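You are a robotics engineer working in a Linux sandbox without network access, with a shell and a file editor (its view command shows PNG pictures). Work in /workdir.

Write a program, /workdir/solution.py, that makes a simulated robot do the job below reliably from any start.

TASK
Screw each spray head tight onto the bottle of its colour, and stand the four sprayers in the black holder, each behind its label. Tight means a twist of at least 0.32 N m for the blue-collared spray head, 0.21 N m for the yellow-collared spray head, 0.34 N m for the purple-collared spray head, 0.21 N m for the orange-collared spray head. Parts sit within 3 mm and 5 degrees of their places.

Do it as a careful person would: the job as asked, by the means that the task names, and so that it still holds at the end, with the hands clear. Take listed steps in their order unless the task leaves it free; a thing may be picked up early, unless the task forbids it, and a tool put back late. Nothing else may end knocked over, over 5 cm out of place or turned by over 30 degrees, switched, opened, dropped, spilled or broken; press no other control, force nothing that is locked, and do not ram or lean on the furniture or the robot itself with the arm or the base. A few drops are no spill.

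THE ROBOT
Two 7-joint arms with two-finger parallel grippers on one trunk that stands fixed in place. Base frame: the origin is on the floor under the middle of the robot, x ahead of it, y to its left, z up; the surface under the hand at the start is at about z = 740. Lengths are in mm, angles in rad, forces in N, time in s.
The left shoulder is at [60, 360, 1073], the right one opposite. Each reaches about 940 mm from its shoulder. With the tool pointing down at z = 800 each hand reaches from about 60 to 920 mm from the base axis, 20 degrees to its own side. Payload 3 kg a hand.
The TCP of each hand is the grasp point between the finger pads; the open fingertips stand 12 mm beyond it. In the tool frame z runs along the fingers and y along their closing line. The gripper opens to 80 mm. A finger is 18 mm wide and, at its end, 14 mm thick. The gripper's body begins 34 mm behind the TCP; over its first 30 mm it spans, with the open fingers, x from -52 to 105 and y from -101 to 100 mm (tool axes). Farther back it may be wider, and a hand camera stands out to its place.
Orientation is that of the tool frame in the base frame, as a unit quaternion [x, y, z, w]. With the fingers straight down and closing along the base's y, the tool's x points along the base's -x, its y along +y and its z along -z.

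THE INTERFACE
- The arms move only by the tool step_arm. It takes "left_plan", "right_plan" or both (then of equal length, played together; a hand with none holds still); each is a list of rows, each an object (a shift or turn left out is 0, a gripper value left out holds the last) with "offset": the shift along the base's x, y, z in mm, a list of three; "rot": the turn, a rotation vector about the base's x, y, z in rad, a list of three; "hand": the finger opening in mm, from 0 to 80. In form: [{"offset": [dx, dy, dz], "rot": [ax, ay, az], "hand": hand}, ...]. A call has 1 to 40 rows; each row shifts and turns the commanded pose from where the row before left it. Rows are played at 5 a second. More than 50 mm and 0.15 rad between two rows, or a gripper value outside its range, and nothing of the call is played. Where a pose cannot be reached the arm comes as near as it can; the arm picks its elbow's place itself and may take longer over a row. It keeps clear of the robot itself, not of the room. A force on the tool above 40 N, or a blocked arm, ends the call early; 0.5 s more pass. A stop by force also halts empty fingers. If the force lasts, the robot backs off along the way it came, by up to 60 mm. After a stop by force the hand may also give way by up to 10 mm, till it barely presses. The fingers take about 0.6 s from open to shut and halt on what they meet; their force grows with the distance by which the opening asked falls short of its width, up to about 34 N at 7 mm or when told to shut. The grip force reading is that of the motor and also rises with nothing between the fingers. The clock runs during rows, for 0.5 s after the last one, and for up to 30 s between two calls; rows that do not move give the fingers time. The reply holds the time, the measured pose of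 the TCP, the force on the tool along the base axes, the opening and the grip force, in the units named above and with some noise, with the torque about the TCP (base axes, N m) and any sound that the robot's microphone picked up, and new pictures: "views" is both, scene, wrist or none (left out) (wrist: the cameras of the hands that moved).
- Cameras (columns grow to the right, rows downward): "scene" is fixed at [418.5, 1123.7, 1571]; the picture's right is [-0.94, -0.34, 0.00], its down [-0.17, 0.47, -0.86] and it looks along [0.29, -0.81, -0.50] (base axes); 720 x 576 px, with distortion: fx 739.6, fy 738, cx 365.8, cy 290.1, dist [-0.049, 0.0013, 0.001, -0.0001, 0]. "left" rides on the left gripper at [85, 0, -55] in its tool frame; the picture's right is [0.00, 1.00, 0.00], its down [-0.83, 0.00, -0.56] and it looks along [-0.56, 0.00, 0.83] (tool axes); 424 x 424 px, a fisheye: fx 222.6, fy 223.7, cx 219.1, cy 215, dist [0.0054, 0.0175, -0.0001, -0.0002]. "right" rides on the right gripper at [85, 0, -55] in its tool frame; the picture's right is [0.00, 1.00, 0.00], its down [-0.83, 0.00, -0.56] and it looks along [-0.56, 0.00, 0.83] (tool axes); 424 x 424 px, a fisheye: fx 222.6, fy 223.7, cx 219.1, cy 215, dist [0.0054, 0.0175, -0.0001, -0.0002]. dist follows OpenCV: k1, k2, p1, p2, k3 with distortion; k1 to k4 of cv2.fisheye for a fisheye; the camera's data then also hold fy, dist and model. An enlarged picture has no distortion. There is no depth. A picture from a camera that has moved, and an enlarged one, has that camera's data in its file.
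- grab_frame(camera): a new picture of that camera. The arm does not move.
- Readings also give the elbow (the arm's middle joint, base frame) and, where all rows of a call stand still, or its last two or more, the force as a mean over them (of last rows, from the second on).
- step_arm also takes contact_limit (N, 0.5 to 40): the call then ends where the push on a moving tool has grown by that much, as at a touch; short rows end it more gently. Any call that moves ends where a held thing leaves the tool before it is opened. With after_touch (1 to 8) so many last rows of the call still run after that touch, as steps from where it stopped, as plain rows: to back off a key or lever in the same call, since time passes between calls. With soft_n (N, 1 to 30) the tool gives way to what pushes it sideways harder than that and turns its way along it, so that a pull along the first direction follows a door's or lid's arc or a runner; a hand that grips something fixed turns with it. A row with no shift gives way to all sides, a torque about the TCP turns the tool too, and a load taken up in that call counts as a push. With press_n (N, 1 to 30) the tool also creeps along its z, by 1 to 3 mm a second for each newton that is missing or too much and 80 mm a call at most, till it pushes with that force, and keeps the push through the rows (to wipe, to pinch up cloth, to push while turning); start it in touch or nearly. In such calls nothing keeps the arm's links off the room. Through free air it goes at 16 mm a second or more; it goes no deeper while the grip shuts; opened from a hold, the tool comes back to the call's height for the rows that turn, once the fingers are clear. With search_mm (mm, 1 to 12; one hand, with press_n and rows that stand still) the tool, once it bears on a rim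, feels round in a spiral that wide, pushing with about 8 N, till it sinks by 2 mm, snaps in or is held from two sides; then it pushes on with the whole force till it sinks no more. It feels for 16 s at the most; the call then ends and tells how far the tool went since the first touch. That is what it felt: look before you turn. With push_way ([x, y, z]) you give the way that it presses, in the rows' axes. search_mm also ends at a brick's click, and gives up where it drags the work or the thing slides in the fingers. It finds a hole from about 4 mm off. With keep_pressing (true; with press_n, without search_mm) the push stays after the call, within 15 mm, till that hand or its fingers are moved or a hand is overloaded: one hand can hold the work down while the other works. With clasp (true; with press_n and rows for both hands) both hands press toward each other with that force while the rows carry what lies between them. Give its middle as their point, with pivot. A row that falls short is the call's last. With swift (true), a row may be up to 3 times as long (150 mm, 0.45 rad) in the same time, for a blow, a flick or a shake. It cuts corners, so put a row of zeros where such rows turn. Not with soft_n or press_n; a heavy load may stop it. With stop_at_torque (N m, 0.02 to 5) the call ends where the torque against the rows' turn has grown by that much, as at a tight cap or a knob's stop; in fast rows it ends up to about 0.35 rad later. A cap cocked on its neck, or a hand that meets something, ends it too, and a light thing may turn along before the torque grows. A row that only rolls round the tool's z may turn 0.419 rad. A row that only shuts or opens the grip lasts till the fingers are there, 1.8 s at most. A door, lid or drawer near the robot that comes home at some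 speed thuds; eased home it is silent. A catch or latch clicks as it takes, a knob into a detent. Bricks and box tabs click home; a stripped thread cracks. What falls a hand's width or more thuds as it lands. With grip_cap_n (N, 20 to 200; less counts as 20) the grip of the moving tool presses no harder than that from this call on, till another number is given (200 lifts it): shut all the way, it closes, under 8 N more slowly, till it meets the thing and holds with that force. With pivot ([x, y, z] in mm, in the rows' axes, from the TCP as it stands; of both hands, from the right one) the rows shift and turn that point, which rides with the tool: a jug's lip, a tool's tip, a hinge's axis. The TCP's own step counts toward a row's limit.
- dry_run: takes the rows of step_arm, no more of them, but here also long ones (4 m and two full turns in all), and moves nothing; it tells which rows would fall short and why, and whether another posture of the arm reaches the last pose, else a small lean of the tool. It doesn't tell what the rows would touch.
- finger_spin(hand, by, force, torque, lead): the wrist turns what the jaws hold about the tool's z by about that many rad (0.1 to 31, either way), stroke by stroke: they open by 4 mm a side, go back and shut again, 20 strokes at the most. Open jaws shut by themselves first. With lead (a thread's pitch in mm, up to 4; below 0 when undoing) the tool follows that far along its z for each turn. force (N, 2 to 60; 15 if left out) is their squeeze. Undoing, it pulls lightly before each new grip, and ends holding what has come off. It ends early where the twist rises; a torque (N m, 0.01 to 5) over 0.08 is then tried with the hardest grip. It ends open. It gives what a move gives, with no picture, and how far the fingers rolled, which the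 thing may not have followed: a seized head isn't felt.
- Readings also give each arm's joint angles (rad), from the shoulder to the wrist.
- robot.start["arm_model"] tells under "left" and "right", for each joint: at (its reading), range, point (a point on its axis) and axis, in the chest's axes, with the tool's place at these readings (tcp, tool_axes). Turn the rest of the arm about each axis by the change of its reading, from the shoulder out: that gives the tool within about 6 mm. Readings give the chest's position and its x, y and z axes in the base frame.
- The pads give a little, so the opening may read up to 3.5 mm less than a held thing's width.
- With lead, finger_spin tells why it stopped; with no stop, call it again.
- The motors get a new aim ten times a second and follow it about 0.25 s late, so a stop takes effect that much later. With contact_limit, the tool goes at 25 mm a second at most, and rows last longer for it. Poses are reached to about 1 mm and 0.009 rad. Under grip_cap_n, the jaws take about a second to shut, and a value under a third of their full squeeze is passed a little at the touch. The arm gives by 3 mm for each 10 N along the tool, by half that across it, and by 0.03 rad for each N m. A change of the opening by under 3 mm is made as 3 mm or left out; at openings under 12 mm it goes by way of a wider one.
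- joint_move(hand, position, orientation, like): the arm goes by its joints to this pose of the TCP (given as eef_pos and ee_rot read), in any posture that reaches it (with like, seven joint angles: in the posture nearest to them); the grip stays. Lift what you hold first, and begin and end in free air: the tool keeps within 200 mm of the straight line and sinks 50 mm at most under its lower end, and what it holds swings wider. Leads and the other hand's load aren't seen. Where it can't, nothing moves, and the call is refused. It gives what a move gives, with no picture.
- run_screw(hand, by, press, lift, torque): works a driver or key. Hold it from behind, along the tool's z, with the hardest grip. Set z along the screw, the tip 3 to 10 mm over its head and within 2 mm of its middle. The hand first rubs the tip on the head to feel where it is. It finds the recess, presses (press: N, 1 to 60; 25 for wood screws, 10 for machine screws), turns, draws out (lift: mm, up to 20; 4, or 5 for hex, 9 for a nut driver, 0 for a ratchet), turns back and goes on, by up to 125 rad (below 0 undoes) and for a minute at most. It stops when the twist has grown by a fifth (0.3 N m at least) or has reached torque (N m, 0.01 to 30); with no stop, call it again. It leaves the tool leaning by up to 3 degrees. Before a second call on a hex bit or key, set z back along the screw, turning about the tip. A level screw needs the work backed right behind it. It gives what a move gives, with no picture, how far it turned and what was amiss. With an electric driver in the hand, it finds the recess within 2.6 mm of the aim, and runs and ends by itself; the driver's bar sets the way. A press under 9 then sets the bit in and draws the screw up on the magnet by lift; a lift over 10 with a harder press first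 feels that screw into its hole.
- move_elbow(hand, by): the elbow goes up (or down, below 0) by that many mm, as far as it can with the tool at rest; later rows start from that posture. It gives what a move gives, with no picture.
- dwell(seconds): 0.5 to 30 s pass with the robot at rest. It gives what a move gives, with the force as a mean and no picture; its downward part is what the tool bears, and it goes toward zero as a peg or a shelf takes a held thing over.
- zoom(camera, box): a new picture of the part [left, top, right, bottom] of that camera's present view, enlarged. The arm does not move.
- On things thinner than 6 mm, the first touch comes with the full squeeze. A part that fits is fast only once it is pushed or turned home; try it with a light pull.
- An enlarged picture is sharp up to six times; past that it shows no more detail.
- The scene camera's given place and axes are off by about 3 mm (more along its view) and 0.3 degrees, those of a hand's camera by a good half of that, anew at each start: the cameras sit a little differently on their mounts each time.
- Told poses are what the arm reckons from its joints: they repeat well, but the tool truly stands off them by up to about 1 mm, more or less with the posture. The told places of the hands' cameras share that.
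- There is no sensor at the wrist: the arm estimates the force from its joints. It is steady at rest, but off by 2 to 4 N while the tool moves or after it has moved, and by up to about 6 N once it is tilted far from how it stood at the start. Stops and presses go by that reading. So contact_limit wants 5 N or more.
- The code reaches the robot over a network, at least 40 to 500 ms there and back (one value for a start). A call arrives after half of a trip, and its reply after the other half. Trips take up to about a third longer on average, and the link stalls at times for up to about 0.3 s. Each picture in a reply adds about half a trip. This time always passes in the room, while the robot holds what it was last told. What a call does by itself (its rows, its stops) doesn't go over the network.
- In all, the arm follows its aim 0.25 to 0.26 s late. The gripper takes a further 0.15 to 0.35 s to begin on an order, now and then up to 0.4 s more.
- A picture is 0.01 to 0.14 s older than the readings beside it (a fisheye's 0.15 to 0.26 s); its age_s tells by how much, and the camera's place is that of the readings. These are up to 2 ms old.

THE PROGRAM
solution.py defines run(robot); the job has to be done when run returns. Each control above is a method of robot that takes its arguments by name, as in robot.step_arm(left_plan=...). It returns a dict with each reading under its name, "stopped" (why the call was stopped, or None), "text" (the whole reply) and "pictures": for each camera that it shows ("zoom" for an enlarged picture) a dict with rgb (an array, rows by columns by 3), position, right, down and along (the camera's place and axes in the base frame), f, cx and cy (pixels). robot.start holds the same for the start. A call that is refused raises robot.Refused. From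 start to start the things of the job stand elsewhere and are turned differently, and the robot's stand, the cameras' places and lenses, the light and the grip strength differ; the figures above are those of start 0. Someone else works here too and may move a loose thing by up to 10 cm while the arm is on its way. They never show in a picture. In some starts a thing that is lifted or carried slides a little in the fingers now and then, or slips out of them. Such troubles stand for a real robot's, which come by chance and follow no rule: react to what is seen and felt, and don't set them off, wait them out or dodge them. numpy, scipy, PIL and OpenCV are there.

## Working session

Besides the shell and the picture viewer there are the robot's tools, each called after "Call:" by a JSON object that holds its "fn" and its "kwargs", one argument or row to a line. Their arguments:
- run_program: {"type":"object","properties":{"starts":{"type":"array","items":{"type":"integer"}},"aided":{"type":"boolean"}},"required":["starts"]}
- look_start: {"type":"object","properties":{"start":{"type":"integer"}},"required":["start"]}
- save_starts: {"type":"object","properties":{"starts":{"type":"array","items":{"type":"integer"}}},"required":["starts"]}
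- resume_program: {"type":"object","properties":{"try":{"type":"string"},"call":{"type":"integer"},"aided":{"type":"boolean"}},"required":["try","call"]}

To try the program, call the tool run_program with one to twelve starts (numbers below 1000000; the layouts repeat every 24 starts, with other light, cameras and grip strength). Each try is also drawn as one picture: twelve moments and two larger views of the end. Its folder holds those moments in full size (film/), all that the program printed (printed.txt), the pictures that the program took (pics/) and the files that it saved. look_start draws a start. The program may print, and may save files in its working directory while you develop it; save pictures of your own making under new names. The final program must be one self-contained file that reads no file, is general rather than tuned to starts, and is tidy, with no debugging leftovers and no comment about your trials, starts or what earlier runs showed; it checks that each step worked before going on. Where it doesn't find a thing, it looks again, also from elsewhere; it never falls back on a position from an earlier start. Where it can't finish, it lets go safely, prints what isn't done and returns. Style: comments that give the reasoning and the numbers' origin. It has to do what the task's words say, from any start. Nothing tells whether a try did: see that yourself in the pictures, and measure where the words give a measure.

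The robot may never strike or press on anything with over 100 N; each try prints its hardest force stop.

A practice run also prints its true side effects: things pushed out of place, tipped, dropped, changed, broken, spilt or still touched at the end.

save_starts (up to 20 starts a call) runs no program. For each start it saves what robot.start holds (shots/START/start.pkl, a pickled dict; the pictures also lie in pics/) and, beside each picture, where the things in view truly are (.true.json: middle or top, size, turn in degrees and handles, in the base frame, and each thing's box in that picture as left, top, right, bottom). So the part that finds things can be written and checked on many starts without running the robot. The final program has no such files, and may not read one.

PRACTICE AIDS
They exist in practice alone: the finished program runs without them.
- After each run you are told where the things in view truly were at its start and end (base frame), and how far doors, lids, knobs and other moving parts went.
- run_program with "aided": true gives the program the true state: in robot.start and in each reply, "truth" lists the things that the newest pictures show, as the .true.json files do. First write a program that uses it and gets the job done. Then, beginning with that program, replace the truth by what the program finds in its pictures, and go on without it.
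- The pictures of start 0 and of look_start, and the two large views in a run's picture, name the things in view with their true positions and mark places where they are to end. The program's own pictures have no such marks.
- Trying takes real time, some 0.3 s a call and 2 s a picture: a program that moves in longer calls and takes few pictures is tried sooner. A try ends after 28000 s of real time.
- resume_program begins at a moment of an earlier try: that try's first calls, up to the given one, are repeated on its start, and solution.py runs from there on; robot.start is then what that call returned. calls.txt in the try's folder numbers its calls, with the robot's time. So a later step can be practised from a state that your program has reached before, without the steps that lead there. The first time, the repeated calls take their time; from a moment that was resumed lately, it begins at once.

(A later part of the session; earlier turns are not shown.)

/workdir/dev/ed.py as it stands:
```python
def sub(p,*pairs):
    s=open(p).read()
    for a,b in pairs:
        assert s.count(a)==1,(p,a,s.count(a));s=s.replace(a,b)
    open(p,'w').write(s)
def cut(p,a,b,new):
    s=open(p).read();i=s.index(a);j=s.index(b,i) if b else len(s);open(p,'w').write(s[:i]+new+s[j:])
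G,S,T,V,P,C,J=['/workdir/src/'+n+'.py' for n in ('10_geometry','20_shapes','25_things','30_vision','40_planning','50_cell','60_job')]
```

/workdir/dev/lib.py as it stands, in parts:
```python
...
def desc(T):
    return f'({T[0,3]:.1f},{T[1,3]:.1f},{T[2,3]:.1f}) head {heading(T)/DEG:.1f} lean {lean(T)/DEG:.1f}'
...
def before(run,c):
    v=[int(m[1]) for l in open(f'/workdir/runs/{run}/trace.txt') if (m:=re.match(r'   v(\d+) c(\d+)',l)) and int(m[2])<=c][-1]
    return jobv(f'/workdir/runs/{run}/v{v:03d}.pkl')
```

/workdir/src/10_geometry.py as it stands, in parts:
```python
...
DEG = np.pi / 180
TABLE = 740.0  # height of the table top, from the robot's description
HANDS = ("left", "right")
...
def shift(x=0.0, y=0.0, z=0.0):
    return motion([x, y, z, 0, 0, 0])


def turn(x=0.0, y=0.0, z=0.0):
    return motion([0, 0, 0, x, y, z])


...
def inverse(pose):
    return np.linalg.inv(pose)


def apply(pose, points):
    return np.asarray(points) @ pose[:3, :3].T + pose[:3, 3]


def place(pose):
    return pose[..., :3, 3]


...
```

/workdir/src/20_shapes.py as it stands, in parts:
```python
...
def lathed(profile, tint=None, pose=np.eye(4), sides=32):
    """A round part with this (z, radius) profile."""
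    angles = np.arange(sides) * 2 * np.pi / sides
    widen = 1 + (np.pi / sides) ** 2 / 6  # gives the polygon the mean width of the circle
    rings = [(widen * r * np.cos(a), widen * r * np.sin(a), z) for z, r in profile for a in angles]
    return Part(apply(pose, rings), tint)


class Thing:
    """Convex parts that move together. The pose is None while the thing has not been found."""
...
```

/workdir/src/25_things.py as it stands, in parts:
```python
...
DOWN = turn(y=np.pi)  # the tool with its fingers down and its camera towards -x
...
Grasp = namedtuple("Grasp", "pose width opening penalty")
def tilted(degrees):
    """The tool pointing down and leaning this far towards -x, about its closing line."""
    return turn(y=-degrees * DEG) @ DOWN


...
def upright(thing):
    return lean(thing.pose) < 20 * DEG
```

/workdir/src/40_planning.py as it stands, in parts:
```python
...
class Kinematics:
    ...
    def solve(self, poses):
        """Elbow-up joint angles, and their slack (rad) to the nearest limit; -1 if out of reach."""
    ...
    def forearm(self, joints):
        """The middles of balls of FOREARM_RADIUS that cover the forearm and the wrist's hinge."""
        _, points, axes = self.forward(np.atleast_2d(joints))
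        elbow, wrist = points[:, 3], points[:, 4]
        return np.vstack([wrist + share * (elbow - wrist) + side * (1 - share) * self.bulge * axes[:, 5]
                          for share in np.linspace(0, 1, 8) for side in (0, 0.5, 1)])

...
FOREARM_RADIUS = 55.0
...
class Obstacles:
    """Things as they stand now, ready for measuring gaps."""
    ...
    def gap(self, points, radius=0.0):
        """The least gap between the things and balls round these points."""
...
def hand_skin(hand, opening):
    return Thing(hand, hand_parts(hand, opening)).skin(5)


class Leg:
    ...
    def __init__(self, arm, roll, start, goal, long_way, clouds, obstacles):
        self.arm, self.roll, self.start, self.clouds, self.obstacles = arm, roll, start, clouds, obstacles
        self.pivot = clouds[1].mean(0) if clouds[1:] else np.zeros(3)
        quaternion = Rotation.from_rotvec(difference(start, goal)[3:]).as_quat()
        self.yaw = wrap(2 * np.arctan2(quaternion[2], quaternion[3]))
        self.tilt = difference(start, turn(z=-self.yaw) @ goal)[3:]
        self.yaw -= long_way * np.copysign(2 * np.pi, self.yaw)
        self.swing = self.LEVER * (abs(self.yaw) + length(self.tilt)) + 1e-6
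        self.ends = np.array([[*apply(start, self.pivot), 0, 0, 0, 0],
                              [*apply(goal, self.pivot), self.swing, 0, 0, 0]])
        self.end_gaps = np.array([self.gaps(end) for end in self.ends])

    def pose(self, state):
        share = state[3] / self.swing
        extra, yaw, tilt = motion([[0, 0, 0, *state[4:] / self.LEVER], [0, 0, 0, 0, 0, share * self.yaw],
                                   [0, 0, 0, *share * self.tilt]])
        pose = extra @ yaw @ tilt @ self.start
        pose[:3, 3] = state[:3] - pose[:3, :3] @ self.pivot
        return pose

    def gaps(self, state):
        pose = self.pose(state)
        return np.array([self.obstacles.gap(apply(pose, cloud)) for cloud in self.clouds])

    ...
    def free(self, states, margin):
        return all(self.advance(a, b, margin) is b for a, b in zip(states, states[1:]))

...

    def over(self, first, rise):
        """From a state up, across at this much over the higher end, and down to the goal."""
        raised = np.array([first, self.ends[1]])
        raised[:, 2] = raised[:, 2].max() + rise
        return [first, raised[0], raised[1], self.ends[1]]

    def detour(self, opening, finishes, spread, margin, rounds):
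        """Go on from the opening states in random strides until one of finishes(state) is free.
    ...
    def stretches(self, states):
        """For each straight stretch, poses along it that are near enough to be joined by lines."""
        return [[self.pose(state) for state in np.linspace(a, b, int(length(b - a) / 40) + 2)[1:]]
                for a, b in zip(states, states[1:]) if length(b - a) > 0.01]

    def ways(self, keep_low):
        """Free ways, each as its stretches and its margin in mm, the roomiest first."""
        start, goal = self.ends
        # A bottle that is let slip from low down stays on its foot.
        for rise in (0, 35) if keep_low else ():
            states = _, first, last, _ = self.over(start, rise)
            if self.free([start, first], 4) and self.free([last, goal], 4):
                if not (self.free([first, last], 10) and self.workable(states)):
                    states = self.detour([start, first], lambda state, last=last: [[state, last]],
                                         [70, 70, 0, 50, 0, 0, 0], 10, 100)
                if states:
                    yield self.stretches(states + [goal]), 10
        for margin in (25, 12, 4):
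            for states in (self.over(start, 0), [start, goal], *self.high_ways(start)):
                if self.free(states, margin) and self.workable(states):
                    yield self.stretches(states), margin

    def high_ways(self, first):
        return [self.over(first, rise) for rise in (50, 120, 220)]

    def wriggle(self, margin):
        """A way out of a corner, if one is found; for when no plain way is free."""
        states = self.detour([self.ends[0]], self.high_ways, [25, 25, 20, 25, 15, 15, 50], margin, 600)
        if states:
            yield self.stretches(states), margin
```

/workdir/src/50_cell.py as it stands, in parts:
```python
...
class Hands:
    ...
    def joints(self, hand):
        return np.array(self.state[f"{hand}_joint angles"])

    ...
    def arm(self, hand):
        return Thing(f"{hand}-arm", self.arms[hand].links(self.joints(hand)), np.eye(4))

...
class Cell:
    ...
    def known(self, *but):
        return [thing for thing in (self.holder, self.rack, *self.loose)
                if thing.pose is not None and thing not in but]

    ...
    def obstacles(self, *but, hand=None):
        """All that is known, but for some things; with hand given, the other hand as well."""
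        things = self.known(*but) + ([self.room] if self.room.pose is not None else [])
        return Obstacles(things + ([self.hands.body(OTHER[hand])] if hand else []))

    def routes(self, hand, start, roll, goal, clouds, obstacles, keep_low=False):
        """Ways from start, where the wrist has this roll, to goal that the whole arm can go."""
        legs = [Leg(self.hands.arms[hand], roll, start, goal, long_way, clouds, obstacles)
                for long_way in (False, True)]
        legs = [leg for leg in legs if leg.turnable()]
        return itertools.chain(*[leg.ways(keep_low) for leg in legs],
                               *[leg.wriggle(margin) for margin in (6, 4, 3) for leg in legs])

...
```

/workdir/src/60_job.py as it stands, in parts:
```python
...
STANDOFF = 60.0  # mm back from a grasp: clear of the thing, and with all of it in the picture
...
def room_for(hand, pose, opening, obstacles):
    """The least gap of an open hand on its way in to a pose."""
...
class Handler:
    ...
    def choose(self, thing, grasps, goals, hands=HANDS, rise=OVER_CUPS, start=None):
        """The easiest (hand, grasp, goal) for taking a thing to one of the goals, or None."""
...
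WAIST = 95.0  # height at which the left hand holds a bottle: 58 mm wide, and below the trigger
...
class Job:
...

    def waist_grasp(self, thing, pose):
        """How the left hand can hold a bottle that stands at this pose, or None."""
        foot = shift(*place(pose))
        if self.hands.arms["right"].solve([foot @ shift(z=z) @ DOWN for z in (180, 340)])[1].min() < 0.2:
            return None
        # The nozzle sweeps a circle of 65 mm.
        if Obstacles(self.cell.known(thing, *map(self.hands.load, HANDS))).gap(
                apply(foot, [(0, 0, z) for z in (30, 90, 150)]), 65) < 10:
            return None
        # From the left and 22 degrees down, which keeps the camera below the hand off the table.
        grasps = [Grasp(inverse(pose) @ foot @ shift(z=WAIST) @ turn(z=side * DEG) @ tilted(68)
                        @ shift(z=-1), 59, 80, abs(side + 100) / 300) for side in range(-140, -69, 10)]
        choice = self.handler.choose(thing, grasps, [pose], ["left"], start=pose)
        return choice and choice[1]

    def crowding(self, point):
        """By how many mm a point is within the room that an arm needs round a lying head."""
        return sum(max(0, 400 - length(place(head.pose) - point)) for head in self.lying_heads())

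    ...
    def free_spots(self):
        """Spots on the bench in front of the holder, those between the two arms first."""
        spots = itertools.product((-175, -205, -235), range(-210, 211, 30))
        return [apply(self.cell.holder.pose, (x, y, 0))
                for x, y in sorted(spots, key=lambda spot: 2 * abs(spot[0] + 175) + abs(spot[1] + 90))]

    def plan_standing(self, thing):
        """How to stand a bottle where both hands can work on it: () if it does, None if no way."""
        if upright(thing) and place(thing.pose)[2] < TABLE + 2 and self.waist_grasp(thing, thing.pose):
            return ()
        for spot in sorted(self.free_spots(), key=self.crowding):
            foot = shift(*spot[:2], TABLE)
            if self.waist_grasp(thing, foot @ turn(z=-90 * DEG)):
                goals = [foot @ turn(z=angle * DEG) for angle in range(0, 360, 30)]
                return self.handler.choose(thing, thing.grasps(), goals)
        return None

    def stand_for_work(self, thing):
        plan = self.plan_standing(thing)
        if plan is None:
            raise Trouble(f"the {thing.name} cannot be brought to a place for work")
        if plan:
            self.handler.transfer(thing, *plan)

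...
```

```bash
cd /workdir && cat src/30_vision.py
```

```text
# ---------------------------------------------------------------------------------------------
# Seeing
# ---------------------------------------------------------------------------------------------

# Hue (degrees), its half range and the least saturation of each plastic, once the picture is
# balanced on the white table. Yellow and orange stop short of bare wood (hue 34 to 38).
TINTS = {"orange": (16, 14, 0.33), "yellow": (51, 12, 0.33),
         "blue": (222, 18, 0.28), "purple": (274, 24, 0.22)}


def ramp(values, zero, one):
    return np.clip((values - zero) / (one - zero), 0, 1)


class View:
    """A picture and its camera.

    Pictures of one station share the error of their camera's place; doubt is its size in mm.
    """

    def __init__(self, picture, white, camera, station, doubt, correction=0.0):
        self.camera, self.station, self.doubt = camera, station, doubt
        self.eye = np.array(picture["position"], float) + correction
        self.axes = np.array([picture[name] for name in ("right", "down", "along")], float)
        self.focal = np.array([picture["f"], picture.get("fy", picture["f"])])
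        self.centre = np.array([picture["cx"], picture["cy"]])
        self.fisheye = picture.get("model") == "fisheye"
        self.distortion = picture.get("dist")
        self.rgb = cv2.GaussianBlur((picture["rgb"] / white).astype(np.float32), (0, 0), 0.8)
        self.size = np.array(self.rgb.shape[1::-1])
        self.maps = {}

    def project(self, points):
        x, y, z = self.axes @ (np.atleast_2d(points) - self.eye).T
        k = self.distortion
        if self.fisheye:
            radius = np.hypot(x, y) + 1e-9
            angle = np.arctan2(radius, z)
            bent = angle * np.polyval([k[3], k[2], k[1], k[0], 1], np.minimum(angle, 1.6) ** 2)
            a, b = x * bent / radius, y * bent / radius
        else:
            a, b = x / np.maximum(z, 1), y / np.maximum(z, 1)
            if k is not None:
                square = np.minimum(a * a + b * b, 2)
                scale = np.polyval([k[4], k[1], k[0], 1], square)
                a, b = (a * scale + 2 * k[2] * a * b + k[3] * (square + 2 * a * a),
                        b * scale + 2 * k[3] * a * b + k[2] * (square + 2 * b * b))
        return np.stack([a, b], 1) * self.focal + self.centre

    def contains(self, pixels, border=2):
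        inside = ((pixels >= border) & (pixels <= self.size - 1 - border)).all(-1)
        if self.fisheye:  # the lens leaves the corners of the picture black
            inside &= length(pixels - self.centre) < 0.55 * self.size[0]
        return inside

    def evidence(self, tint, faint=False):
        """For each pixel, from 0 to 1, how much it looks like this tint.

        With faint, pale shades count in part, such as the rim of a bottle that the light shines through.
        """
        if (tint, faint) not in self.maps:
            hue, saturation, value = cv2.split(cv2.cvtColor(self.rgb, cv2.COLOR_RGB2HSV))
            if tint == "black":  # black plastic returns at most a quarter of the table's light
                found = ramp(value / max(np.percentile(value, 85), 0.7), 0.44 + 0.2 * faint, 0.28)
            else:
                middle, spread, least = TINTS[tint]
                strength = (ramp(saturation, 0.3 * least, 2 * least) ** 0.6 if faint else
                            ramp(saturation, least - 0.08, least + 0.08))
                spread += 3 * faint
                found = (ramp(abs((hue - middle + 180) % 360 - 180), spread + 2, spread - 2)
                         * strength * ramp(value, 0.2 - 0.05 * faint, 0.3 - 0.05 * faint))
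            self.maps[tint, faint] = found
        return self.maps[tint, faint]


def sample(image, pixels):
    """Bilinear samples of an image at an (n, m, 2) array of pixels."""
    return cv2.remap(image, pixels.astype(np.float32), None, cv2.INTER_LINEAR,
                     borderMode=cv2.BORDER_REPLICATE)


def first_hit(things, eye, points, choose):
    """Part.entry for the nearest of the chosen parts of these things."""
    nearest = np.full(len(points), np.inf)
    for thing in things:
        back = inverse(thing.pose)
        local_eye, local = apply(back, eye), apply(back, points)
        rays = (local - local_eye) / length(local - local_eye)[:, None]
        for part in filter(choose, thing.parts):
            middle = (part.low + part.high) / 2 - local_eye
            near = middle @ middle - (rays @ middle) ** 2 < length(part.high - part.low) ** 2 / 4
            if near.any():
                entry = part.entry(local_eye, local[near])
                entry[entry == 0] = np.inf  # a camera is not blinded by its own housing
                nearest[near] = np.minimum(nearest[near], entry)
    return nearest


def outline(thing, tint, view, others):
    """Points on the visible outline of a thing's parts of one tint, and their outward normals."""
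    points, normals = [], []
    for part in thing.parts:
        if part.tint != tint:
            continue
        corners = apply(thing.pose, part.corners)
        # The hull is taken on a plane that faces the part, where straight edges stay straight.
        rays = corners - view.eye
        basis = np.linalg.svd(rays.mean(0)[None])[2]
        flat = 1000 * (rays @ basis[1:].T) / abs(rays @ basis[0])[:, None]
        ring = corners[cv2.convexHull(flat.astype(np.float32), returnPoints=False).ravel()]
        edges = np.roll(ring, -1, 0) - ring
        across = np.cross(edges, ring - view.eye)
        run = np.r_[0, np.cumsum(length(across) / length(ring - view.eye))]
        index = np.interp(np.arange(1, run[-1], 2.0), run, np.arange(len(run)))
        edge = index.astype(int)
        found = ring[edge] + (index - edge)[:, None] * edges[edge]
        normal = across[edge] / length(across[edge])[:, None]
        points.append(found)
        normals.append(normal * np.sign(((found - corners.mean(0)) * normal).sum(1))[:, None])
    points, normals = np.vstack(points), np.vstack(normals)
    keep = view.contains(view.project(points), 5)
    points, normals = points[keep], normals[keep]
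    # An edge shows where the tint is in front just inside it, and not there just outside it.
    things = [thing] + [other for other in others if other is not thing]
    three_pixels = 3 * length(points - view.eye)[:, None] / view.focal[0]
    probes = np.vstack([points - three_pixels * normals, points, points + normals])
    same = first_hit(things, view.eye, probes, lambda part: part.tint == tint).reshape(3, -1)
    other = first_hit(things, view.eye, probes, lambda part: part.tint != tint).reshape(3, -1)
    keep = (same[0] < other[0]) & (other[1] > 1) & np.isinf(same[2])
    return points[keep], normals[keep]


def find_edges(view, tint, points, normals, reach):
    """How far outward (mm) the tint ends from each point, nan if not within reach; mm a pixel."""
    pixels = view.project(points)
    outward = view.project(points + normals) - pixels
    scale = length(outward)
    outward /= scale[:, None]
    span = int(max(3, reach * scale.mean()))
    steps = np.arange(-span - 4, span + 5)
    tinted = sample(view.evidence(tint, True), pixels[:, None] + steps[:, None] * outward[:, None])
    kernel = np.array([[1, 1, 1, 1, 0, -1, -1, -1, -1]], np.float32) / 4
    drop = cv2.filter2D(tinted, -1, kernel)[:, 4:-4]
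    steps = steps[4:-4]
    best = (drop * (1 - 0.4 * abs(steps) / span)).argmax(1)
    # Tint is not linear in the light, so the edge is placed by the blend of the raw colours.
    around = steps[best][:, None] + np.arange(-4, 5)
    colours = sample(view.rgb, pixels[:, None] + around[..., None] * outward[:, None])
    inner, outer = colours[:, :2].mean(1, keepdims=True), colours[:, -2:].mean(1, keepdims=True)
    blend = ((colours - outer) * (inner - outer)).sum(2) / (((inner - outer) ** 2).sum(2) + 1e-6)
    offset = (steps[best] + np.clip(blend[:, 1:-1], 0, 1).sum(1) - 3.5) / scale
    return np.where(drop[np.arange(len(best)), best] > 0.25, offset, np.nan), 1 / scale


def fit(doubts, views, others, reach=10.0):
    """Move things until their outlines lie on the edges in the views.

    doubts maps each thing to (frame, six standard deviations of its pose in that frame). The
    places of the cameras are adjusted along with them, so things that are seen together come out
    right against each other. Returns for each thing the share of its outline that is matched.
    """
    things = list(doubts)
    stations = list({view.station: view.doubt for view in views}.items())
    spread = np.concatenate([doubts[thing][1] for thing in things]
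                            + [[doubt] * 3 for _, doubt in stations])
    column = {station: 6 * len(things) + 3 * i for i, (station, _) in enumerate(stations)}
    poses, eyes = [thing.pose for thing in things], [view.eye for view in views]
    state = np.zeros(len(spread))
    for window in np.geomspace(reach, 1.5, 7):
        normal_matrix, gradient = np.diag(spread ** -2.0), -state * spread ** -2.0
        matched, expected = np.zeros((2, len(things), 2))
        for (i, thing), view in itertools.product(enumerate(things), views):
            frame = doubts[thing][0]
            for tint in sorted({part.tint for part in thing.parts if part.tint}):
                points, normals = outline(thing, tint, view, others)
                if not len(points):
                    continue
                offset, pixel = find_edges(view, tint, points, normals, window)
                found = np.isfinite(offset)
                offset = np.nan_to_num(offset)
                tallies = np.array([1, view.camera != "scene"])
                matched[i] += tallies * (found & (abs(offset) < 1 + pixel)).sum()
                expected[i] += tallies * len(points)
                # Neighbouring points share their errors, hence the generous 0.7 mm.
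                noise = 0.7 + 2 * pixel
                weight = found / noise ** 2 / (1 + (offset / (0.4 * window + pixel)) ** 2) ** 2
                rows = np.zeros((len(points), len(state)))
                lever = points - apply(frame, state[6 * i:6 * i + 3])
                rows[:, 6 * i:6 * i + 3] = normals @ frame[:3, :3]
                rows[:, 6 * i + 3:6 * i + 6] = np.cross(lever, normals) @ frame[:3, :3]
                rows[:, column[view.station]:column[view.station] + 3] = -normals
                normal_matrix += rows.T @ (rows * weight[:, None])
                gradient += rows.T @ (offset * weight)
        state += np.linalg.solve(normal_matrix, gradient)
        for i, thing in enumerate(things):
            frame = doubts[thing][0]
            thing.pose = frame @ motion(state[6 * i:6 * i + 6]) @ inverse(frame) @ poses[i]
        for view, eye in zip(views, eyes):
            view.eye = eye + state[column[view.station]:column[view.station] + 3]
    for view, eye in zip(views, eyes):
        view.eye = eye
    # The scene camera, often blocked by something unknown, counts only where it helps. The 5 and 10
    # keep a few stray points from passing as a perfect match.
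    return dict(zip(things, (matched / (expected + (5, 10))).max(1)))


def unexplained(view, tint, known):
    """The pixels of a tint that none of the known things accounts for."""
    mask = (view.evidence(tint) > 0.5).astype(np.uint8)
    for thing in known:
        for part in thing.parts:
            corners = apply(thing.pose, part.corners)
            if part.tint == tint and view.contains(view.project(corners)).any():
                hull = cv2.convexHull(np.clip(view.project(corners), -3000, 3000).astype(np.int32))
                rim = (3 + view.doubt) * view.focal[0] / length(corners[0] - view.eye)
                cv2.fillConvexPoly(mask, hull, 0)
                cv2.polylines(mask, [hull], True, 0, int(2 * rim) + 2)
    return mask


def search(thing, rests, views, known, low, high):
    """Likely poses of a thing between the corners low and high (x, y), the best first.

    rests are its ways of standing or lying, as poses over the base's origin; None stands for any
    way at all. Each point of the room is rated by how near it comes to the thing's tint in all
    views; random poses then climb towards where all of the thing's tinted bulk is rated well.
    """
    tinted = [part for part in thing.parts if part.tint]
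    bulk = np.vstack([0.9 * RANDOM.choice(part.corners, 60 // len(tinted))
                      + 0.1 * part.corners.mean(0) for part in tinted])
    origin = np.r_[low, TABLE - 10]
    extent = np.r_[high, TABLE + 210] - origin
    step = (extent.prod() / 4e5) ** (1 / 3)
    shape = (extent / step).astype(int) + 1
    grid = origin + step * np.indices(shape).reshape(3, -1).T
    cap = 15.0  # mm; a view in which the thing is hidden must not outvote the others
    rating = np.zeros(len(grid))
    for view in views:
        away = cv2.distanceTransform(1 - unexplained(view, tinted[0].tint, known), cv2.DIST_L2, 3)
        pixels = view.project(grid)
        column, row = np.clip(pixels + 0.5, 0, view.size - 1).astype(int).T
        miss = np.minimum(away[row, column], 1e3) * length(grid - view.eye) / view.focal[0]
        miss = np.clip(miss - view.doubt / 2, 0, cap)
        rating += np.where(view.contains(pixels), miss, 0.7 * cap) / len(views)
    rating = np.pad(rating.reshape(shape)[1:-1, 1:-1, 1:-1], 1, constant_values=cap).ravel()

    def cost(poses):
        points = poses[:, :3, :3] @ bulk.T + place(poses)[..., None]
        cells = np.round((np.swapaxes(points, 0, 1) - origin[:, None, None]) / step).astype(int)
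        return rating[np.ravel_multi_index(cells, shape, mode="clip")].mean(1)

    results = []
    for rest in rests:
        poses = motion(RANDOM.uniform([*low, 0, 0, 0, -np.pi], [*high, 0, 0, 0, np.pi], (20000, 6)))
        if rest is None:
            rest = motion(np.c_[np.zeros((len(poses), 2)), TABLE + RANDOM.uniform(10, 160, len(poses)),
                                Rotation.from_quat(RANDOM.normal(size=(len(poses), 4))).as_rotvec()])
        poses = poses @ rest
        nudge = [10, 10, 3, 0.06, 0.06, 0.3] if rest.ndim == 2 else [10, 10, 10, 0.3, 0.3, 0.3]
        poses = poses[np.argsort(cost(poses))[:80]]
        for size in np.geomspace(1, 0.1, 10):
            nudges = RANDOM.normal(size=(len(poses), 25, 6)) * nudge * size
            nudges[:, 0] = 0
            trials = advanced(poses[:, None], nudges)
            costs = cost(trials.reshape(-1, 4, 4)).reshape(len(poses), -1)
            poses = trials[np.arange(len(poses)), costs.argmin(1)]
        # Each way of resting gets its say: the rating alone does not tell them apart well.
        distinct = []
        for value, pose in sorted(zip(costs.min(1), poses), key=lambda result: result[0]):
            if value < 0.8 * cap and all(length(apply(pose, bulk) - apply(other, bulk)).mean() > 25
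                                         for _, other in distinct):
                distinct.append((value, pose))
        results += distinct[:2 if rest.ndim == 2 else 6]
    return [pose for _, pose in sorted(results, key=lambda result: result[0])]


def search_holder(views):
    """The pose at which a black bar of the holder's size stands out most from the table."""
    step, best = 5, (-1, None)
    cells = np.stack(np.meshgrid(np.arange(-400, 400, step), np.arange(-800, 800, step), [15],
                                 indexing="ij"), -1)[:, :, 0]
    for angle in np.arange(-24, 25, 4) * DEG:
        frame = shift(680, 0, TABLE) @ turn(z=angle)  # the middle of what the arms reach
        dark, seen = np.zeros((2,) + cells.shape[:2])
        for view in views:
            pixels = view.project(apply(frame, cells.reshape(-1, 3))).reshape(*cells.shape[:2], 2)
            dark += view.contains(pixels) * sample(view.evidence("black"), pixels)
            seen += view.contains(pixels)
        dark = (dark + 0.1) / (seen + 0.2)
        inner, outer = (cv2.boxFilter(dark, -1, size, normalize=False) for size in ((81, 21), (93, 33)))
        contrast = inner / (81 * 21) - (outer - inner) / (93 * 33 - 81 * 21)
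        x, y, _ = cells.reshape(-1, 3)[contrast.argmax()]
        best = max(best, (contrast.max(), frame @ shift(x, y)), key=lambda result: result[0])
    return best[1]


def read_labels(holder_pose, views):
    """The colours of the four labels, or None where they do not show clearly."""
    seen = np.zeros((len(CUP_YS), len(COLOURS)))
    for (i, middle), view in itertools.product(enumerate(CUP_YS), views):
        patch = [(LABEL_X, middle + y, z) for y in range(-36, 37, 4) for z in range(10, 27, 4)]
        pixels = view.project(apply(holder_pose, patch))[None]
        seen[i] += [(sample(view.evidence(colour), pixels) * view.contains(pixels)).mean()
                    for colour in COLOURS]
    ranked = sorted((seen[range(len(CUP_YS)), order].sum(), order)
                    for order in itertools.permutations(range(len(COLOURS))))
    return [COLOURS[i] for i in ranked[-1][1]] if ranked[-1][0] > ranked[-2][0] + 0.3 else None


def edge_strength(thing, views, others):
    """The mean contrast along a white thing's outline, give or take 3 mm."""
    contrasts = [np.zeros(1)]
    for view in views:
        points, normals = outline(thing, None, view, others)
        if len(points):
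            across = points[:, None] + np.arange(-3, 4)[:, None] * normals[:, None]
            colours = sample(view.rgb, view.project(across.reshape(-1, 3)).reshape(-1, 7, 2))
            contrasts.append(np.minimum(np.ptp(colours, axis=1).max(1), 0.12))
    return np.concatenate(contrasts).mean()
```

```bash
cd /workdir && cat > /tmp/e.py <<'E'
exec(open('/workdir/dev/ed.py').read())
sub(P,('''        self.end_gaps = np.array([self.gaps(end) for end in self.ends])
''','''        self.end_gaps = np.array([self.gaps(end) for end in self.ends])
        self.forward = np.r_[goal[:3, 2], np.zeros(4)]
'''),
('''    def over(self, first, rise):
        """From a state up, across at this much over the higher end, and down to the goal."""
        raised = np.array([first, self.ends[1]])
        raised[:, 2] = raised[:, 2].max() + rise
        return [first, raised[0], raised[1], self.ends[1]]
''','''    def over(self, first, rise, run_in=0):
        """From a state up, across at rise over the higher end, down, and fingers first to the goal."""
        last = self.ends[1] - run_in * self.forward
        raised = np.array([first, last])
        raised[:, 2] = raised[:, 2].max() + rise
        return [first, raised[0], raised[1], last, self.ends[1]]
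'''),
('''            states = _, first, last, _ = self.over(start, rise)
''','''            states = _, first, last, _, _ = self.over(start, rise)
'''),
('''            for states in (self.over(start, 0), [start, goal], *self.high_ways(start)):
''','''            for states in (self.over(start, 0), [start, goal], *self.high_ways(start),
                           *[self.over(start, 0, run_in) for run_in in (40, 80, 120)]):
'''),
('''        states = self.detour([self.ends[0]], self.high_ways, [25, 25, 20, 25, 15, 15, 50], margin, 600)
        if states:
            yield self.stretches(states), margin
''','''        start = self.ends[0]
        if self.free(self.high_ways(start)[0][2:], margin):  # or else it is the goal that is hemmed in
            states = self.detour([start], self.high_ways, [25, 25, 20, 25, 15, 15, 50], margin, 600)
            if states:
                yield self.stretches(states), margin
'''))
E
python3 /tmp/e.py; cat > /tmp/t.py <<'E'
exec(open('/workdir/dev/lib.py').read())
SW=[lathed([(205,115),(300,115)]),lathed([(300,95),(340,95),(500,60)])]
for run,c,col in (('026_start8',120,'yellow'),('026_start8',329,'purple'),('026_start2',167,'blue'),('026_start21',177,'yellow')):
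    d,V,T,j=before(run,c);s=j.sprayers[col];print(run,c,desc(s.pose),'holder',place(j.cell.holder.pose))
    foot=shift(*place(s.pose));arm=j.hands.arms['left']
    ob=j.cell.obstacles(s);ab=Obstacles([Thing('r',SW,foot)])
    for side in range(-140,-39,10):
        g=foot @ shift(z=WAIST) @ turn(z=side * DEG) @ tilted(68) @ shift(z=-1)
        jo,sl=arm.solve([g,g@shift(z=-60),g@shift(z=-140)])
        print(side,'room',round(room_for('left',g,80,ob),1),'far',round(room_for('left',g@shift(z=-80),80,ob),1),'slack',sl,'fore/things',round(ob.gap(arm.forearm(jo[:2]),FOREARM_RADIUS),1),'fore/right',round(ab.gap(arm.forearm(jo[:1]),FOREARM_RADIUS),1))
E
python3 /tmp/t.py
```

```text
026_start8 120 (570.8,140.5,740.0) head -80.5 lean 0.0 holder [766.38 110.22 739.92]
-140 room 7.3 far 12.2 slack [0.86 0.78 0.34] fore/things 40.0 fore/right -44.7
-130 room -2.9 far -4.2 slack [0.93 0.89 0.72] fore/things 40.0 fore/right -37.5
-120 room -4.1 far -4.2 slack [1.   0.99 0.94] fore/things 40.0 fore/right -30.6
-110 room -2.2 far -1.8 slack [1.04 1.07 1.07] fore/things 40.0 fore/right -24.2
-100 room -6.7 far -28.4 slack [0.98 0.99 1.04] fore/things 40.0 fore/right -18.0
-90 room -6.9 far -36.3 slack [0.89 0.85 0.85] fore/things 40.0 fore/right -17.0
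-80 room -5.4 far -11.8 slack [0.81 0.73 0.68] fore/things 40.0 fore/right -15.0
-70 room -3.5 far -6.2 slack [0.25 0.63 0.53] fore/things 40.0 fore/right 39.7
-60 room -3.1 far -7.9 slack [0.1  0.55 0.39] fore/things 40.0 fore/right 40.0
-50 room 7.5 far 7.8 slack [-1.   -1.    0.07] fore/things 40.0 fore/right 40.0
-40 room 16.1 far 22.8 slack [-1. -1. -1.] fore/things 40.0 fore/right 40.0
026_start8 329 (541.6,116.2,740.0) head -60.0 lean 0.0 holder [767.5  111.17 739.89]
-140 room 1.6 far -2.3 slack [0.92 0.87 0.62] fore/things 40.0 fore/right -41.8
-130 room 6.3 far 1.4 slack [0.99 0.96 0.89] fore/things 40.0 fore/right -34.9
-120 room 14.6 far 5.1 slack [1.03 1.05 1.02] fore/things 40.0 fore/right -28.3
-110 room -2.2 far -3.9 slack [1.   1.03 1.07] fore/things 40.0 fore/right -22.4
-100 room -7.9 far -9.1 slack [0.9  0.89 0.93] fore/things 40.0 fore/right -16.8
-90 room -2.1 far -2.9 slack [0.81 0.76 0.75] fore/things 40.0 fore/right -15.9
-80 room -5.9 far -4.8 slack [0.73 0.65 0.58] fore/things 40.0 fore/right -13.2
-70 room 2.1 far -1.9 slack [0.29 0.55 0.43] fore/things 40.0 fore/right 40.0
-60 room 16.2 far 21.3 slack [0.   0.03 0.31] fore/things 40.0 fore/right 40.0
-50 room 16.2 far 40.0 slack [-1. -1. -1.] fore/things 40.0 fore/right 40.0
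-40 room 16.2 far 40.0 slack [-1. -1. -1.] fore/things 40.0 fore/right 40.0
026_start2 167 (439.4,-311.6,740.0) head -69.2 lean 0.0 holder [ 663.71 -189.12  739.76]
-140 room -1.2 far -1.1 slack [0.45 0.44 0.33] fore/things 18.3 fore/right -14.0
-130 room 10.6 far 2.2 slack [0.64 0.72 0.78] fore/things 23.0 fore/right -16.3
-120 room -0.4 far -3.2 slack [0.73 0.83 0.94] fore/things 27.7 fore/right -18.9
-110 room -6.7 far -16.6 slack [0.79 0.91 1.05] fore/things 33.1 fore/right -19.7
-100 room -7.5 far -14.1 slack [0.83 0.97 1.09] fore/things 39.4 fore/right -20.7
-90 room -6.6 far -7.2 slack [0.77 0.76 0.79] fore/things 40.0 fore/right -18.0
-80 room -2.1 far -3.7 slack [0.43 0.41 0.44] fore/things 40.0 fore/right -12.5
-70 room 12.4 far 9.2 slack [0.08 0.06 0.07] fore/things 40.0 fore/right -11.5
-60 room 16.2 far 30.1 slack [-1. -1. -1.] fore/things 40.0 fore/right -20.3
-50 room 16.2 far 40.0 slack [-1. -1. -1.] fore/things 40.0 fore/right 1.6
-40 room 16.2 far 40.0 slack [-1.    0.04  0.1 ] fore/things 7.6 fore/right 40.0
026_start21 177 (604.9,133.7,740.0) head -77.8 lean 0.0 holder [766.72  10.28 739.76]
-140 room -1.4 far 2.1 slack [ 0.75  0.54 -1.  ] fore/things 40.0 fore/right -45.3
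-130 room -7.4 far -23.3 slack [0.84 0.78 0.46] fore/things 40.0 fore/right -37.3
-120 room -4.4 far -31.1 slack [0.92 0.9  0.81] fore/things 40.0 fore/right -29.7
-110 room -4.5 far -13.6 slack [0.99 1.   0.98] fore/things 40.0 fore/right -22.7
-100 room -6.9 far -7.2 slack [1.05 1.09 1.11] fore/things 40.0 fore/right -18.9
-90 room -2.5 far -5.2 slack [1.   0.97 0.96] fore/things 40.0 fore/right -18.2
-80 room -7.1 far -15.4 slack [0.3  0.84 0.79] fore/things -13.2 fore/right 7.7
-70 room -10.4 far -35.8 slack [0.21 0.74 0.63] fore/things 10.1 fore/right 40.0
-60 room -5.9 far -27.1 slack [0.15 0.29 0.5 ] fore/things 0.7 fore/right 40.0
-50 room -1.1 far -6.9 slack [-1.   -1.    0.39] fore/things 37.7 fore/right 40.0
-40 room -6.8 far -8.0 slack [-1. -1. -1.] fore/things 40.0 fore/right 40.0
```

```bash
cd /workdir && grep -h "      |" runs/02[3-6]*/trace.txt | sed 's/[0-9.-]\+/N/g' | sort | uniq -c | sort -rn | head -20; cat > /tmp/t.py <<'E'
exec(open('/workdir/dev/lib.py').read())
for run,c,col in (('026_start8',120,'yellow'),('026_start8',329,'purple'),('026_start2',167,'blue'),('026_start21',177,'yellow')):
    d,V,T,j=before(run,c);s=j.sprayers[col];print(run,c,desc(s.pose),'holder',place(j.cell.holder.pose))
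    h=j.hands;h.state=dict(h.state);p=list(h.state['right_eef_pos']);p[2]-=60;h.state['right_eef_pos']=p;h.state['right_grip_width']=14
    waist = j.waist_grasp(s, shift(*place(s.pose)) @ turn(z=-90 * DEG))
    goal=shift(*place(s.pose))@turn(z=-90*DEG)@waist.pose@shift(z=-STANDOFF)
    t=time.time()
    r=next(j.cell.routes('left',h.pose('left'),h.joints('left')[6],goal,[hand_skin('left',80)],j.cell.obstacles(hand='left')),None)
    print(place(goal),r and (r[1],[place(x[-1]) for x in r[0]]),time.time()-t)
E
python3 /tmp/t.py
```

```text
      8       | left hand out of reach, approached as far as the arm can: row N (row N: joint N, N at its end (N is at the shoulder); short by N mm and N rad)
      2       | stopped in row N (right hand): the held thing left the tool; the commanded pose is now the measured one
026_start8 120 (570.8,140.5,740.0) head -80.5 lean 0.0 holder [766.38 110.22 739.92]
[614.17 176.83 857.84] None 0.35225725173950195
026_start8 329 (541.6,116.2,740.0) head -60.0 lean 0.0 holder [767.5  111.17 739.89]
[569.91 165.18 857.83] (4, [array([ 607.  ,  229.42, 1142.  ]), array([607.  , 229.42, 887.8 ]), array([569.91, 165.18, 857.83])]) 0.26729702949523926
026_start2 167 (439.4,-311.6,740.0) head -69.2 lean 0.0 holder [ 663.71 -189.12  739.76]
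[ 475.78 -268.28  857.82] None 0.2807176113128662
026_start21 177 (604.9,133.7,740.0) head -77.8 lean 0.0 holder [766.72  10.28 739.76]Traceback (most recent call last):
  File "/tmp/t.py", line 6, in <module>
    goal=shift(*place(s.pose))@turn(z=-90*DEG)@waist.pose@shift(z=-STANDOFF)
                                               ^^^^^^^^^^
AttributeError: 'NoneType' object has no attribute 'pose'
```

```bash
cd /workdir && grep -B3 -A1 "out of reach" runs/02[3-6]*/trace.txt | cut -c1-250 | head -40; cat dev/ly.py dev/lya.py
```

```text
runs/023_start2/trace.txt-   press 19 r [504.6,-283.8,182.7] w14.3 F[-0.1,-3.1,18.6]  eb[-0.7,1.0,0.5] y-3 t0 eh[-0.9,1.4,0.8] y140 t0
runs/023_start2/trace.txt-   v33 c264 r orange sprayer (506.0,-285.3,-0.0) a-40 l0.0 q0.95 eb[1.0,-0.3,0.2] y-3 t0 eh[0.7,0.0,0.5] y140 t0
runs/023_start2/trace.txt-   grip orange sprayer r [506.1,-284.7,182.7] w14.3 F[0.4,-0.6,1.7] tilt 0 [0.7, -0.0, -0.6, 2.5, -0.0, 0.6, -2.2]
runs/023_start2/trace.txt:      | left hand out of reach, approached as far as the arm can: row 14 (row 14: joint 1, 2 at its end (1 is at the shoulder); short by 4.0 mm and 0.0 rad)
runs/023_start2/trace.txt:      | left hand out of reach, approached as far as the arm can: row 1 (row 1: joint 1, 2 at its end (1 is at the shoulder); short by 19.0 mm and 0.035 rad)
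runs/023_start2/trace.txt:      | left hand out of reach, approached as far as the arm can: row 1 (row 1: joint 1, 2 at its end (1 is at the shoulder); short by 18.0 mm and 0.035 rad)
runs/023_start2/trace.txt:      | left hand out of reach, approached as far as the arm can: row 1 (row 1: joint 1, 2 at its end (1 is at the shoulder); short by 18.0 mm and 0.035 rad)
runs/023_start2/trace.txt-[535s c275] TROUBLE the left hand does not get to its place < make screw close_in travel move
--
runs/023_start2/trace.txt-[1085s c536] screw orange sprayer
runs/023_start2/trace.txt-   v58 c542 r orange sprayer (521.6,-287.8,-0.0) a-29 l0.0 q0.96 eb[1.6,0.2,0.2] y9 t0 eh[1.2,0.1,0.5] y151 t0
runs/023_start2/trace.txt-   grip orange sprayer r [521.1,-287.7,182.3] w14.3 F[-0.3,-1.5,1.8] tilt 0 [2.1, -0.0, -1.9, 2.5, -0.0, 0.6, -2.5]
runs/023_start2/trace.txt:      | left hand out of reach, approached as far as the arm can: row 13 (row 13: joint 1, 2 at its end (1 is at the shoulder); short by 4.0 mm and 0.0 rad)
runs/023_start2/trace.txt:      | left hand out of reach, approached as far as the arm can: row 1 (row 1: joint 1, 2 at its end (1 is at the shoulder); short by 13.0 mm and 0.017 rad)
runs/023_start2/trace.txt:      | left hand out of reach, approached as far as the arm can: row 1 (row 1: joint 1, 2 at its end (1 is at the shoulder); short by 13.0 mm and 0.017 rad)
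runs/023_start2/trace.txt:      | left hand out of reach, approached as far as the arm can: row 1 (row 1: joint 1, 2 at its end (1 is at the shoulder); short by 13.0 mm and 0.017 rad)
runs/023_start2/trace.txt-[1127s c552] TROUBLE the left hand does not get to its place < make screw close_in travel move
exec(open('/workdir/dev/lib.py').read())
CASES={1:('023_start1',10,(658,-552)),2:('023_start2',9,(608,-502)),8:('024_start8',9,(708,-202)),10:('023_start10',9,(708,-302)),11:('024_start11',9,(708,-302)),12:('023_start12',9,(608,-602)),21:('024_start21',9,(708,-302))}
def case(n,done=(),shelved=True):
    r,v,rk=CASES[n];d,V,T,c=cellv(f'/workdir/runs/{r}/v{v:03d}.pkl')
    c.rack.pose=shift(*rk,TABLE);c.room.pose=c.holder.pose=shift(rk[0]+60,rk[1]+315,TABLE)
    j=Job(c.robot);j.cell=c;j.hands=c.hands;j.handler=Handler(c)
    for col in COLOURS:
        j.heads[col]=h=T[col+' head'];j.bottles[col]=T[col+' bottle']
        h.pose=shift(*(d['truth'][col+'-collared spray head']['centre']-apply(h.pose,(16.7,0,-28))))@h.pose
    ly=[h for h in j.heads.values() if not upright(h)][0]
    for col in done:
        if j.heads[col] is ly: continue
        c.loose=[t for t in c.loose if not t.name.startswith(col)]
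        if shelved is True or col in shelved:
            s=j.sprayers[col]=Sprayer(col,c.cup(col));s.seat(SEATED);s.tight=True;c.loose.append(s)
    return j,ly
exec(open('/workdir/dev/ly.py').read())
def way(j,hand,h,g,start,goal):
    a,b=start@g.pose,goal@g.pose;t=time.time()
    cl=[hand_skin(hand,round(g.width)),apply(inverse(g.pose),h.skin())]
    w=next(j.cell.routes(hand,a,j.hands.arms[hand].solve(a)[0][0,6],b,cl,j.cell.obstacles(h)),None)
    return f'way {w and (len(w[0]),w[1])} {time.time()-t:.0f}s'
for n in map(int,sys.argv[1:]):
  for tag,a in (('start',((),)),('y',(('yellow','blue'),)),('yp',(('yellow','blue','purple'),)),('bare',(COLOURS,('yellow','blue','purple')))):
    j,h=case(n,*a);col=h.name.split()[0];t=time.time();b=j.bottles[col]
    if tag=='bare':
        ob=j.bottles['orange'];j.cell.loose.append(Sprayer('orange',shift(*place((j.plan_standing(ob) or [0,0,ob.pose])[2]))@turn(z=-2.5)));w=j.cell.loose[-1]
    else:
        q=j.plan_standing(b);b.pose=q[2] if q else b.pose;w=b
    tag+='';print(n,tag,'work',place(inverse(j.cell.holder.pose)@w.pose)[:2].round(),end=' ')
    p=j.plan_freeing(h);o=f'{time.time()-t:.0f}s'
    if p:
        hand,g,goal=p
        o+=f" {hand} w{g.width} at{place(g.pose).round()} room {room_for(hand,h.pose@g.pose,g.opening,j.cell.obstacles(h)):.1f} goal {place(inverse(j.cell.holder.pose)@goal)[:2].round()} "+way(j,hand,h,g,h.pose,shift(z=HOVER)@goal)
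        h.pose=goal
        if tag=='bare': j.cell.loose[-1].pose=j.cell.cup('orange');q=j.plan_standing(b);b.pose=q[2] if q else b.pose;o+=f' work {place(inverse(j.cell.holder.pose)@b.pose)[:2].round()}'
        p=j.plan_fetching(h,b)
        if p: o+=f' | {p[0]} z{(p[2]@p[1].pose)[:3,2]} '+way(j,p[0],h,p[1],goal,shift(z=150)@p[2])
    print(o,flush=True)
    if p and 'None' not in o: break
```

```bash
cd /workdir && cat > /tmp/e.py <<'E'
exec(open('/workdir/dev/ed.py').read())
cut(J,'    def waist_grasp(self','    def crowding(self','''    def waist_grasp(self, thing, pose, least=2.5):
        """How the left hand can hold a bottle that stands at this pose, with least mm to spare, or None."""
        foot = shift(*place(pose))
        if self.hands.arms["right"].solve([foot @ shift(z=z) @ DOWN for z in (180, 340)])[1].min() < 0.2:
            return None
        # The nozzle sweeps a circle of 65 mm.
        others = Obstacles(self.cell.known(thing, *map(self.hands.load, HANDS)))
        if others.gap(apply(foot, [(0, 0, z) for z in (30, 90, 150)]), 70) < least:
            return None
        # From the left and 22 degrees down, which keeps the camera below the hand off the table.
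        grasps = [Grasp(inverse(pose) @ foot @ shift(z=WAIST) @ turn(z=side * DEG) @ tilted(68)
                        @ shift(z=-1), 59, 80, abs(side + 95) / 300) for side in range(-120, -79, 10)]
        # It needs a long run in, to get under the right hand.
        grasps = [grasp for grasp in grasps
                  if all(room_for("left", pose @ grasp.pose @ shift(z=-back), 80, others) > least
                         for back in (0, 80))]
        choice = self.handler.choose(thing, grasps, [pose], ["left"], start=pose)
        return choice and choice[1]

''')
cut(J,'''        if upright(thing) and place(thing.pose)[2] < TABLE + 2 and''','    def stand_for_work(self','''        on_table = upright(thing) and place(thing.pose)[2] < TABLE + 2
        for least in (15, 7):  # it wanders by a few mm while its head is run down
            if on_table and self.waist_grasp(thing, shift(*place(thing.pose)) @ AVERTED, least):
                return ()
            for spot in sorted(self.free_spots(), key=self.crowding):
                foot = shift(*spot[:2], TABLE)
                if self.waist_grasp(thing, foot @ AVERTED, least):
                    goals = [foot @ turn(z=angle * DEG) for angle in range(0, 360, 30)]
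                    return self.handler.choose(thing, thing.grasps(), goals)
        return None

''')
E
python3 /tmp/e.py; grep -n "turn(z=-90" src/60_job.py
```

```text
423:            waist = self.waist_grasp(sprayer, shift(*place(sprayer.pose)) @ turn(z=-90 * DEG))
426:            approach = turn(z=-90 * DEG) @ waist.pose
```

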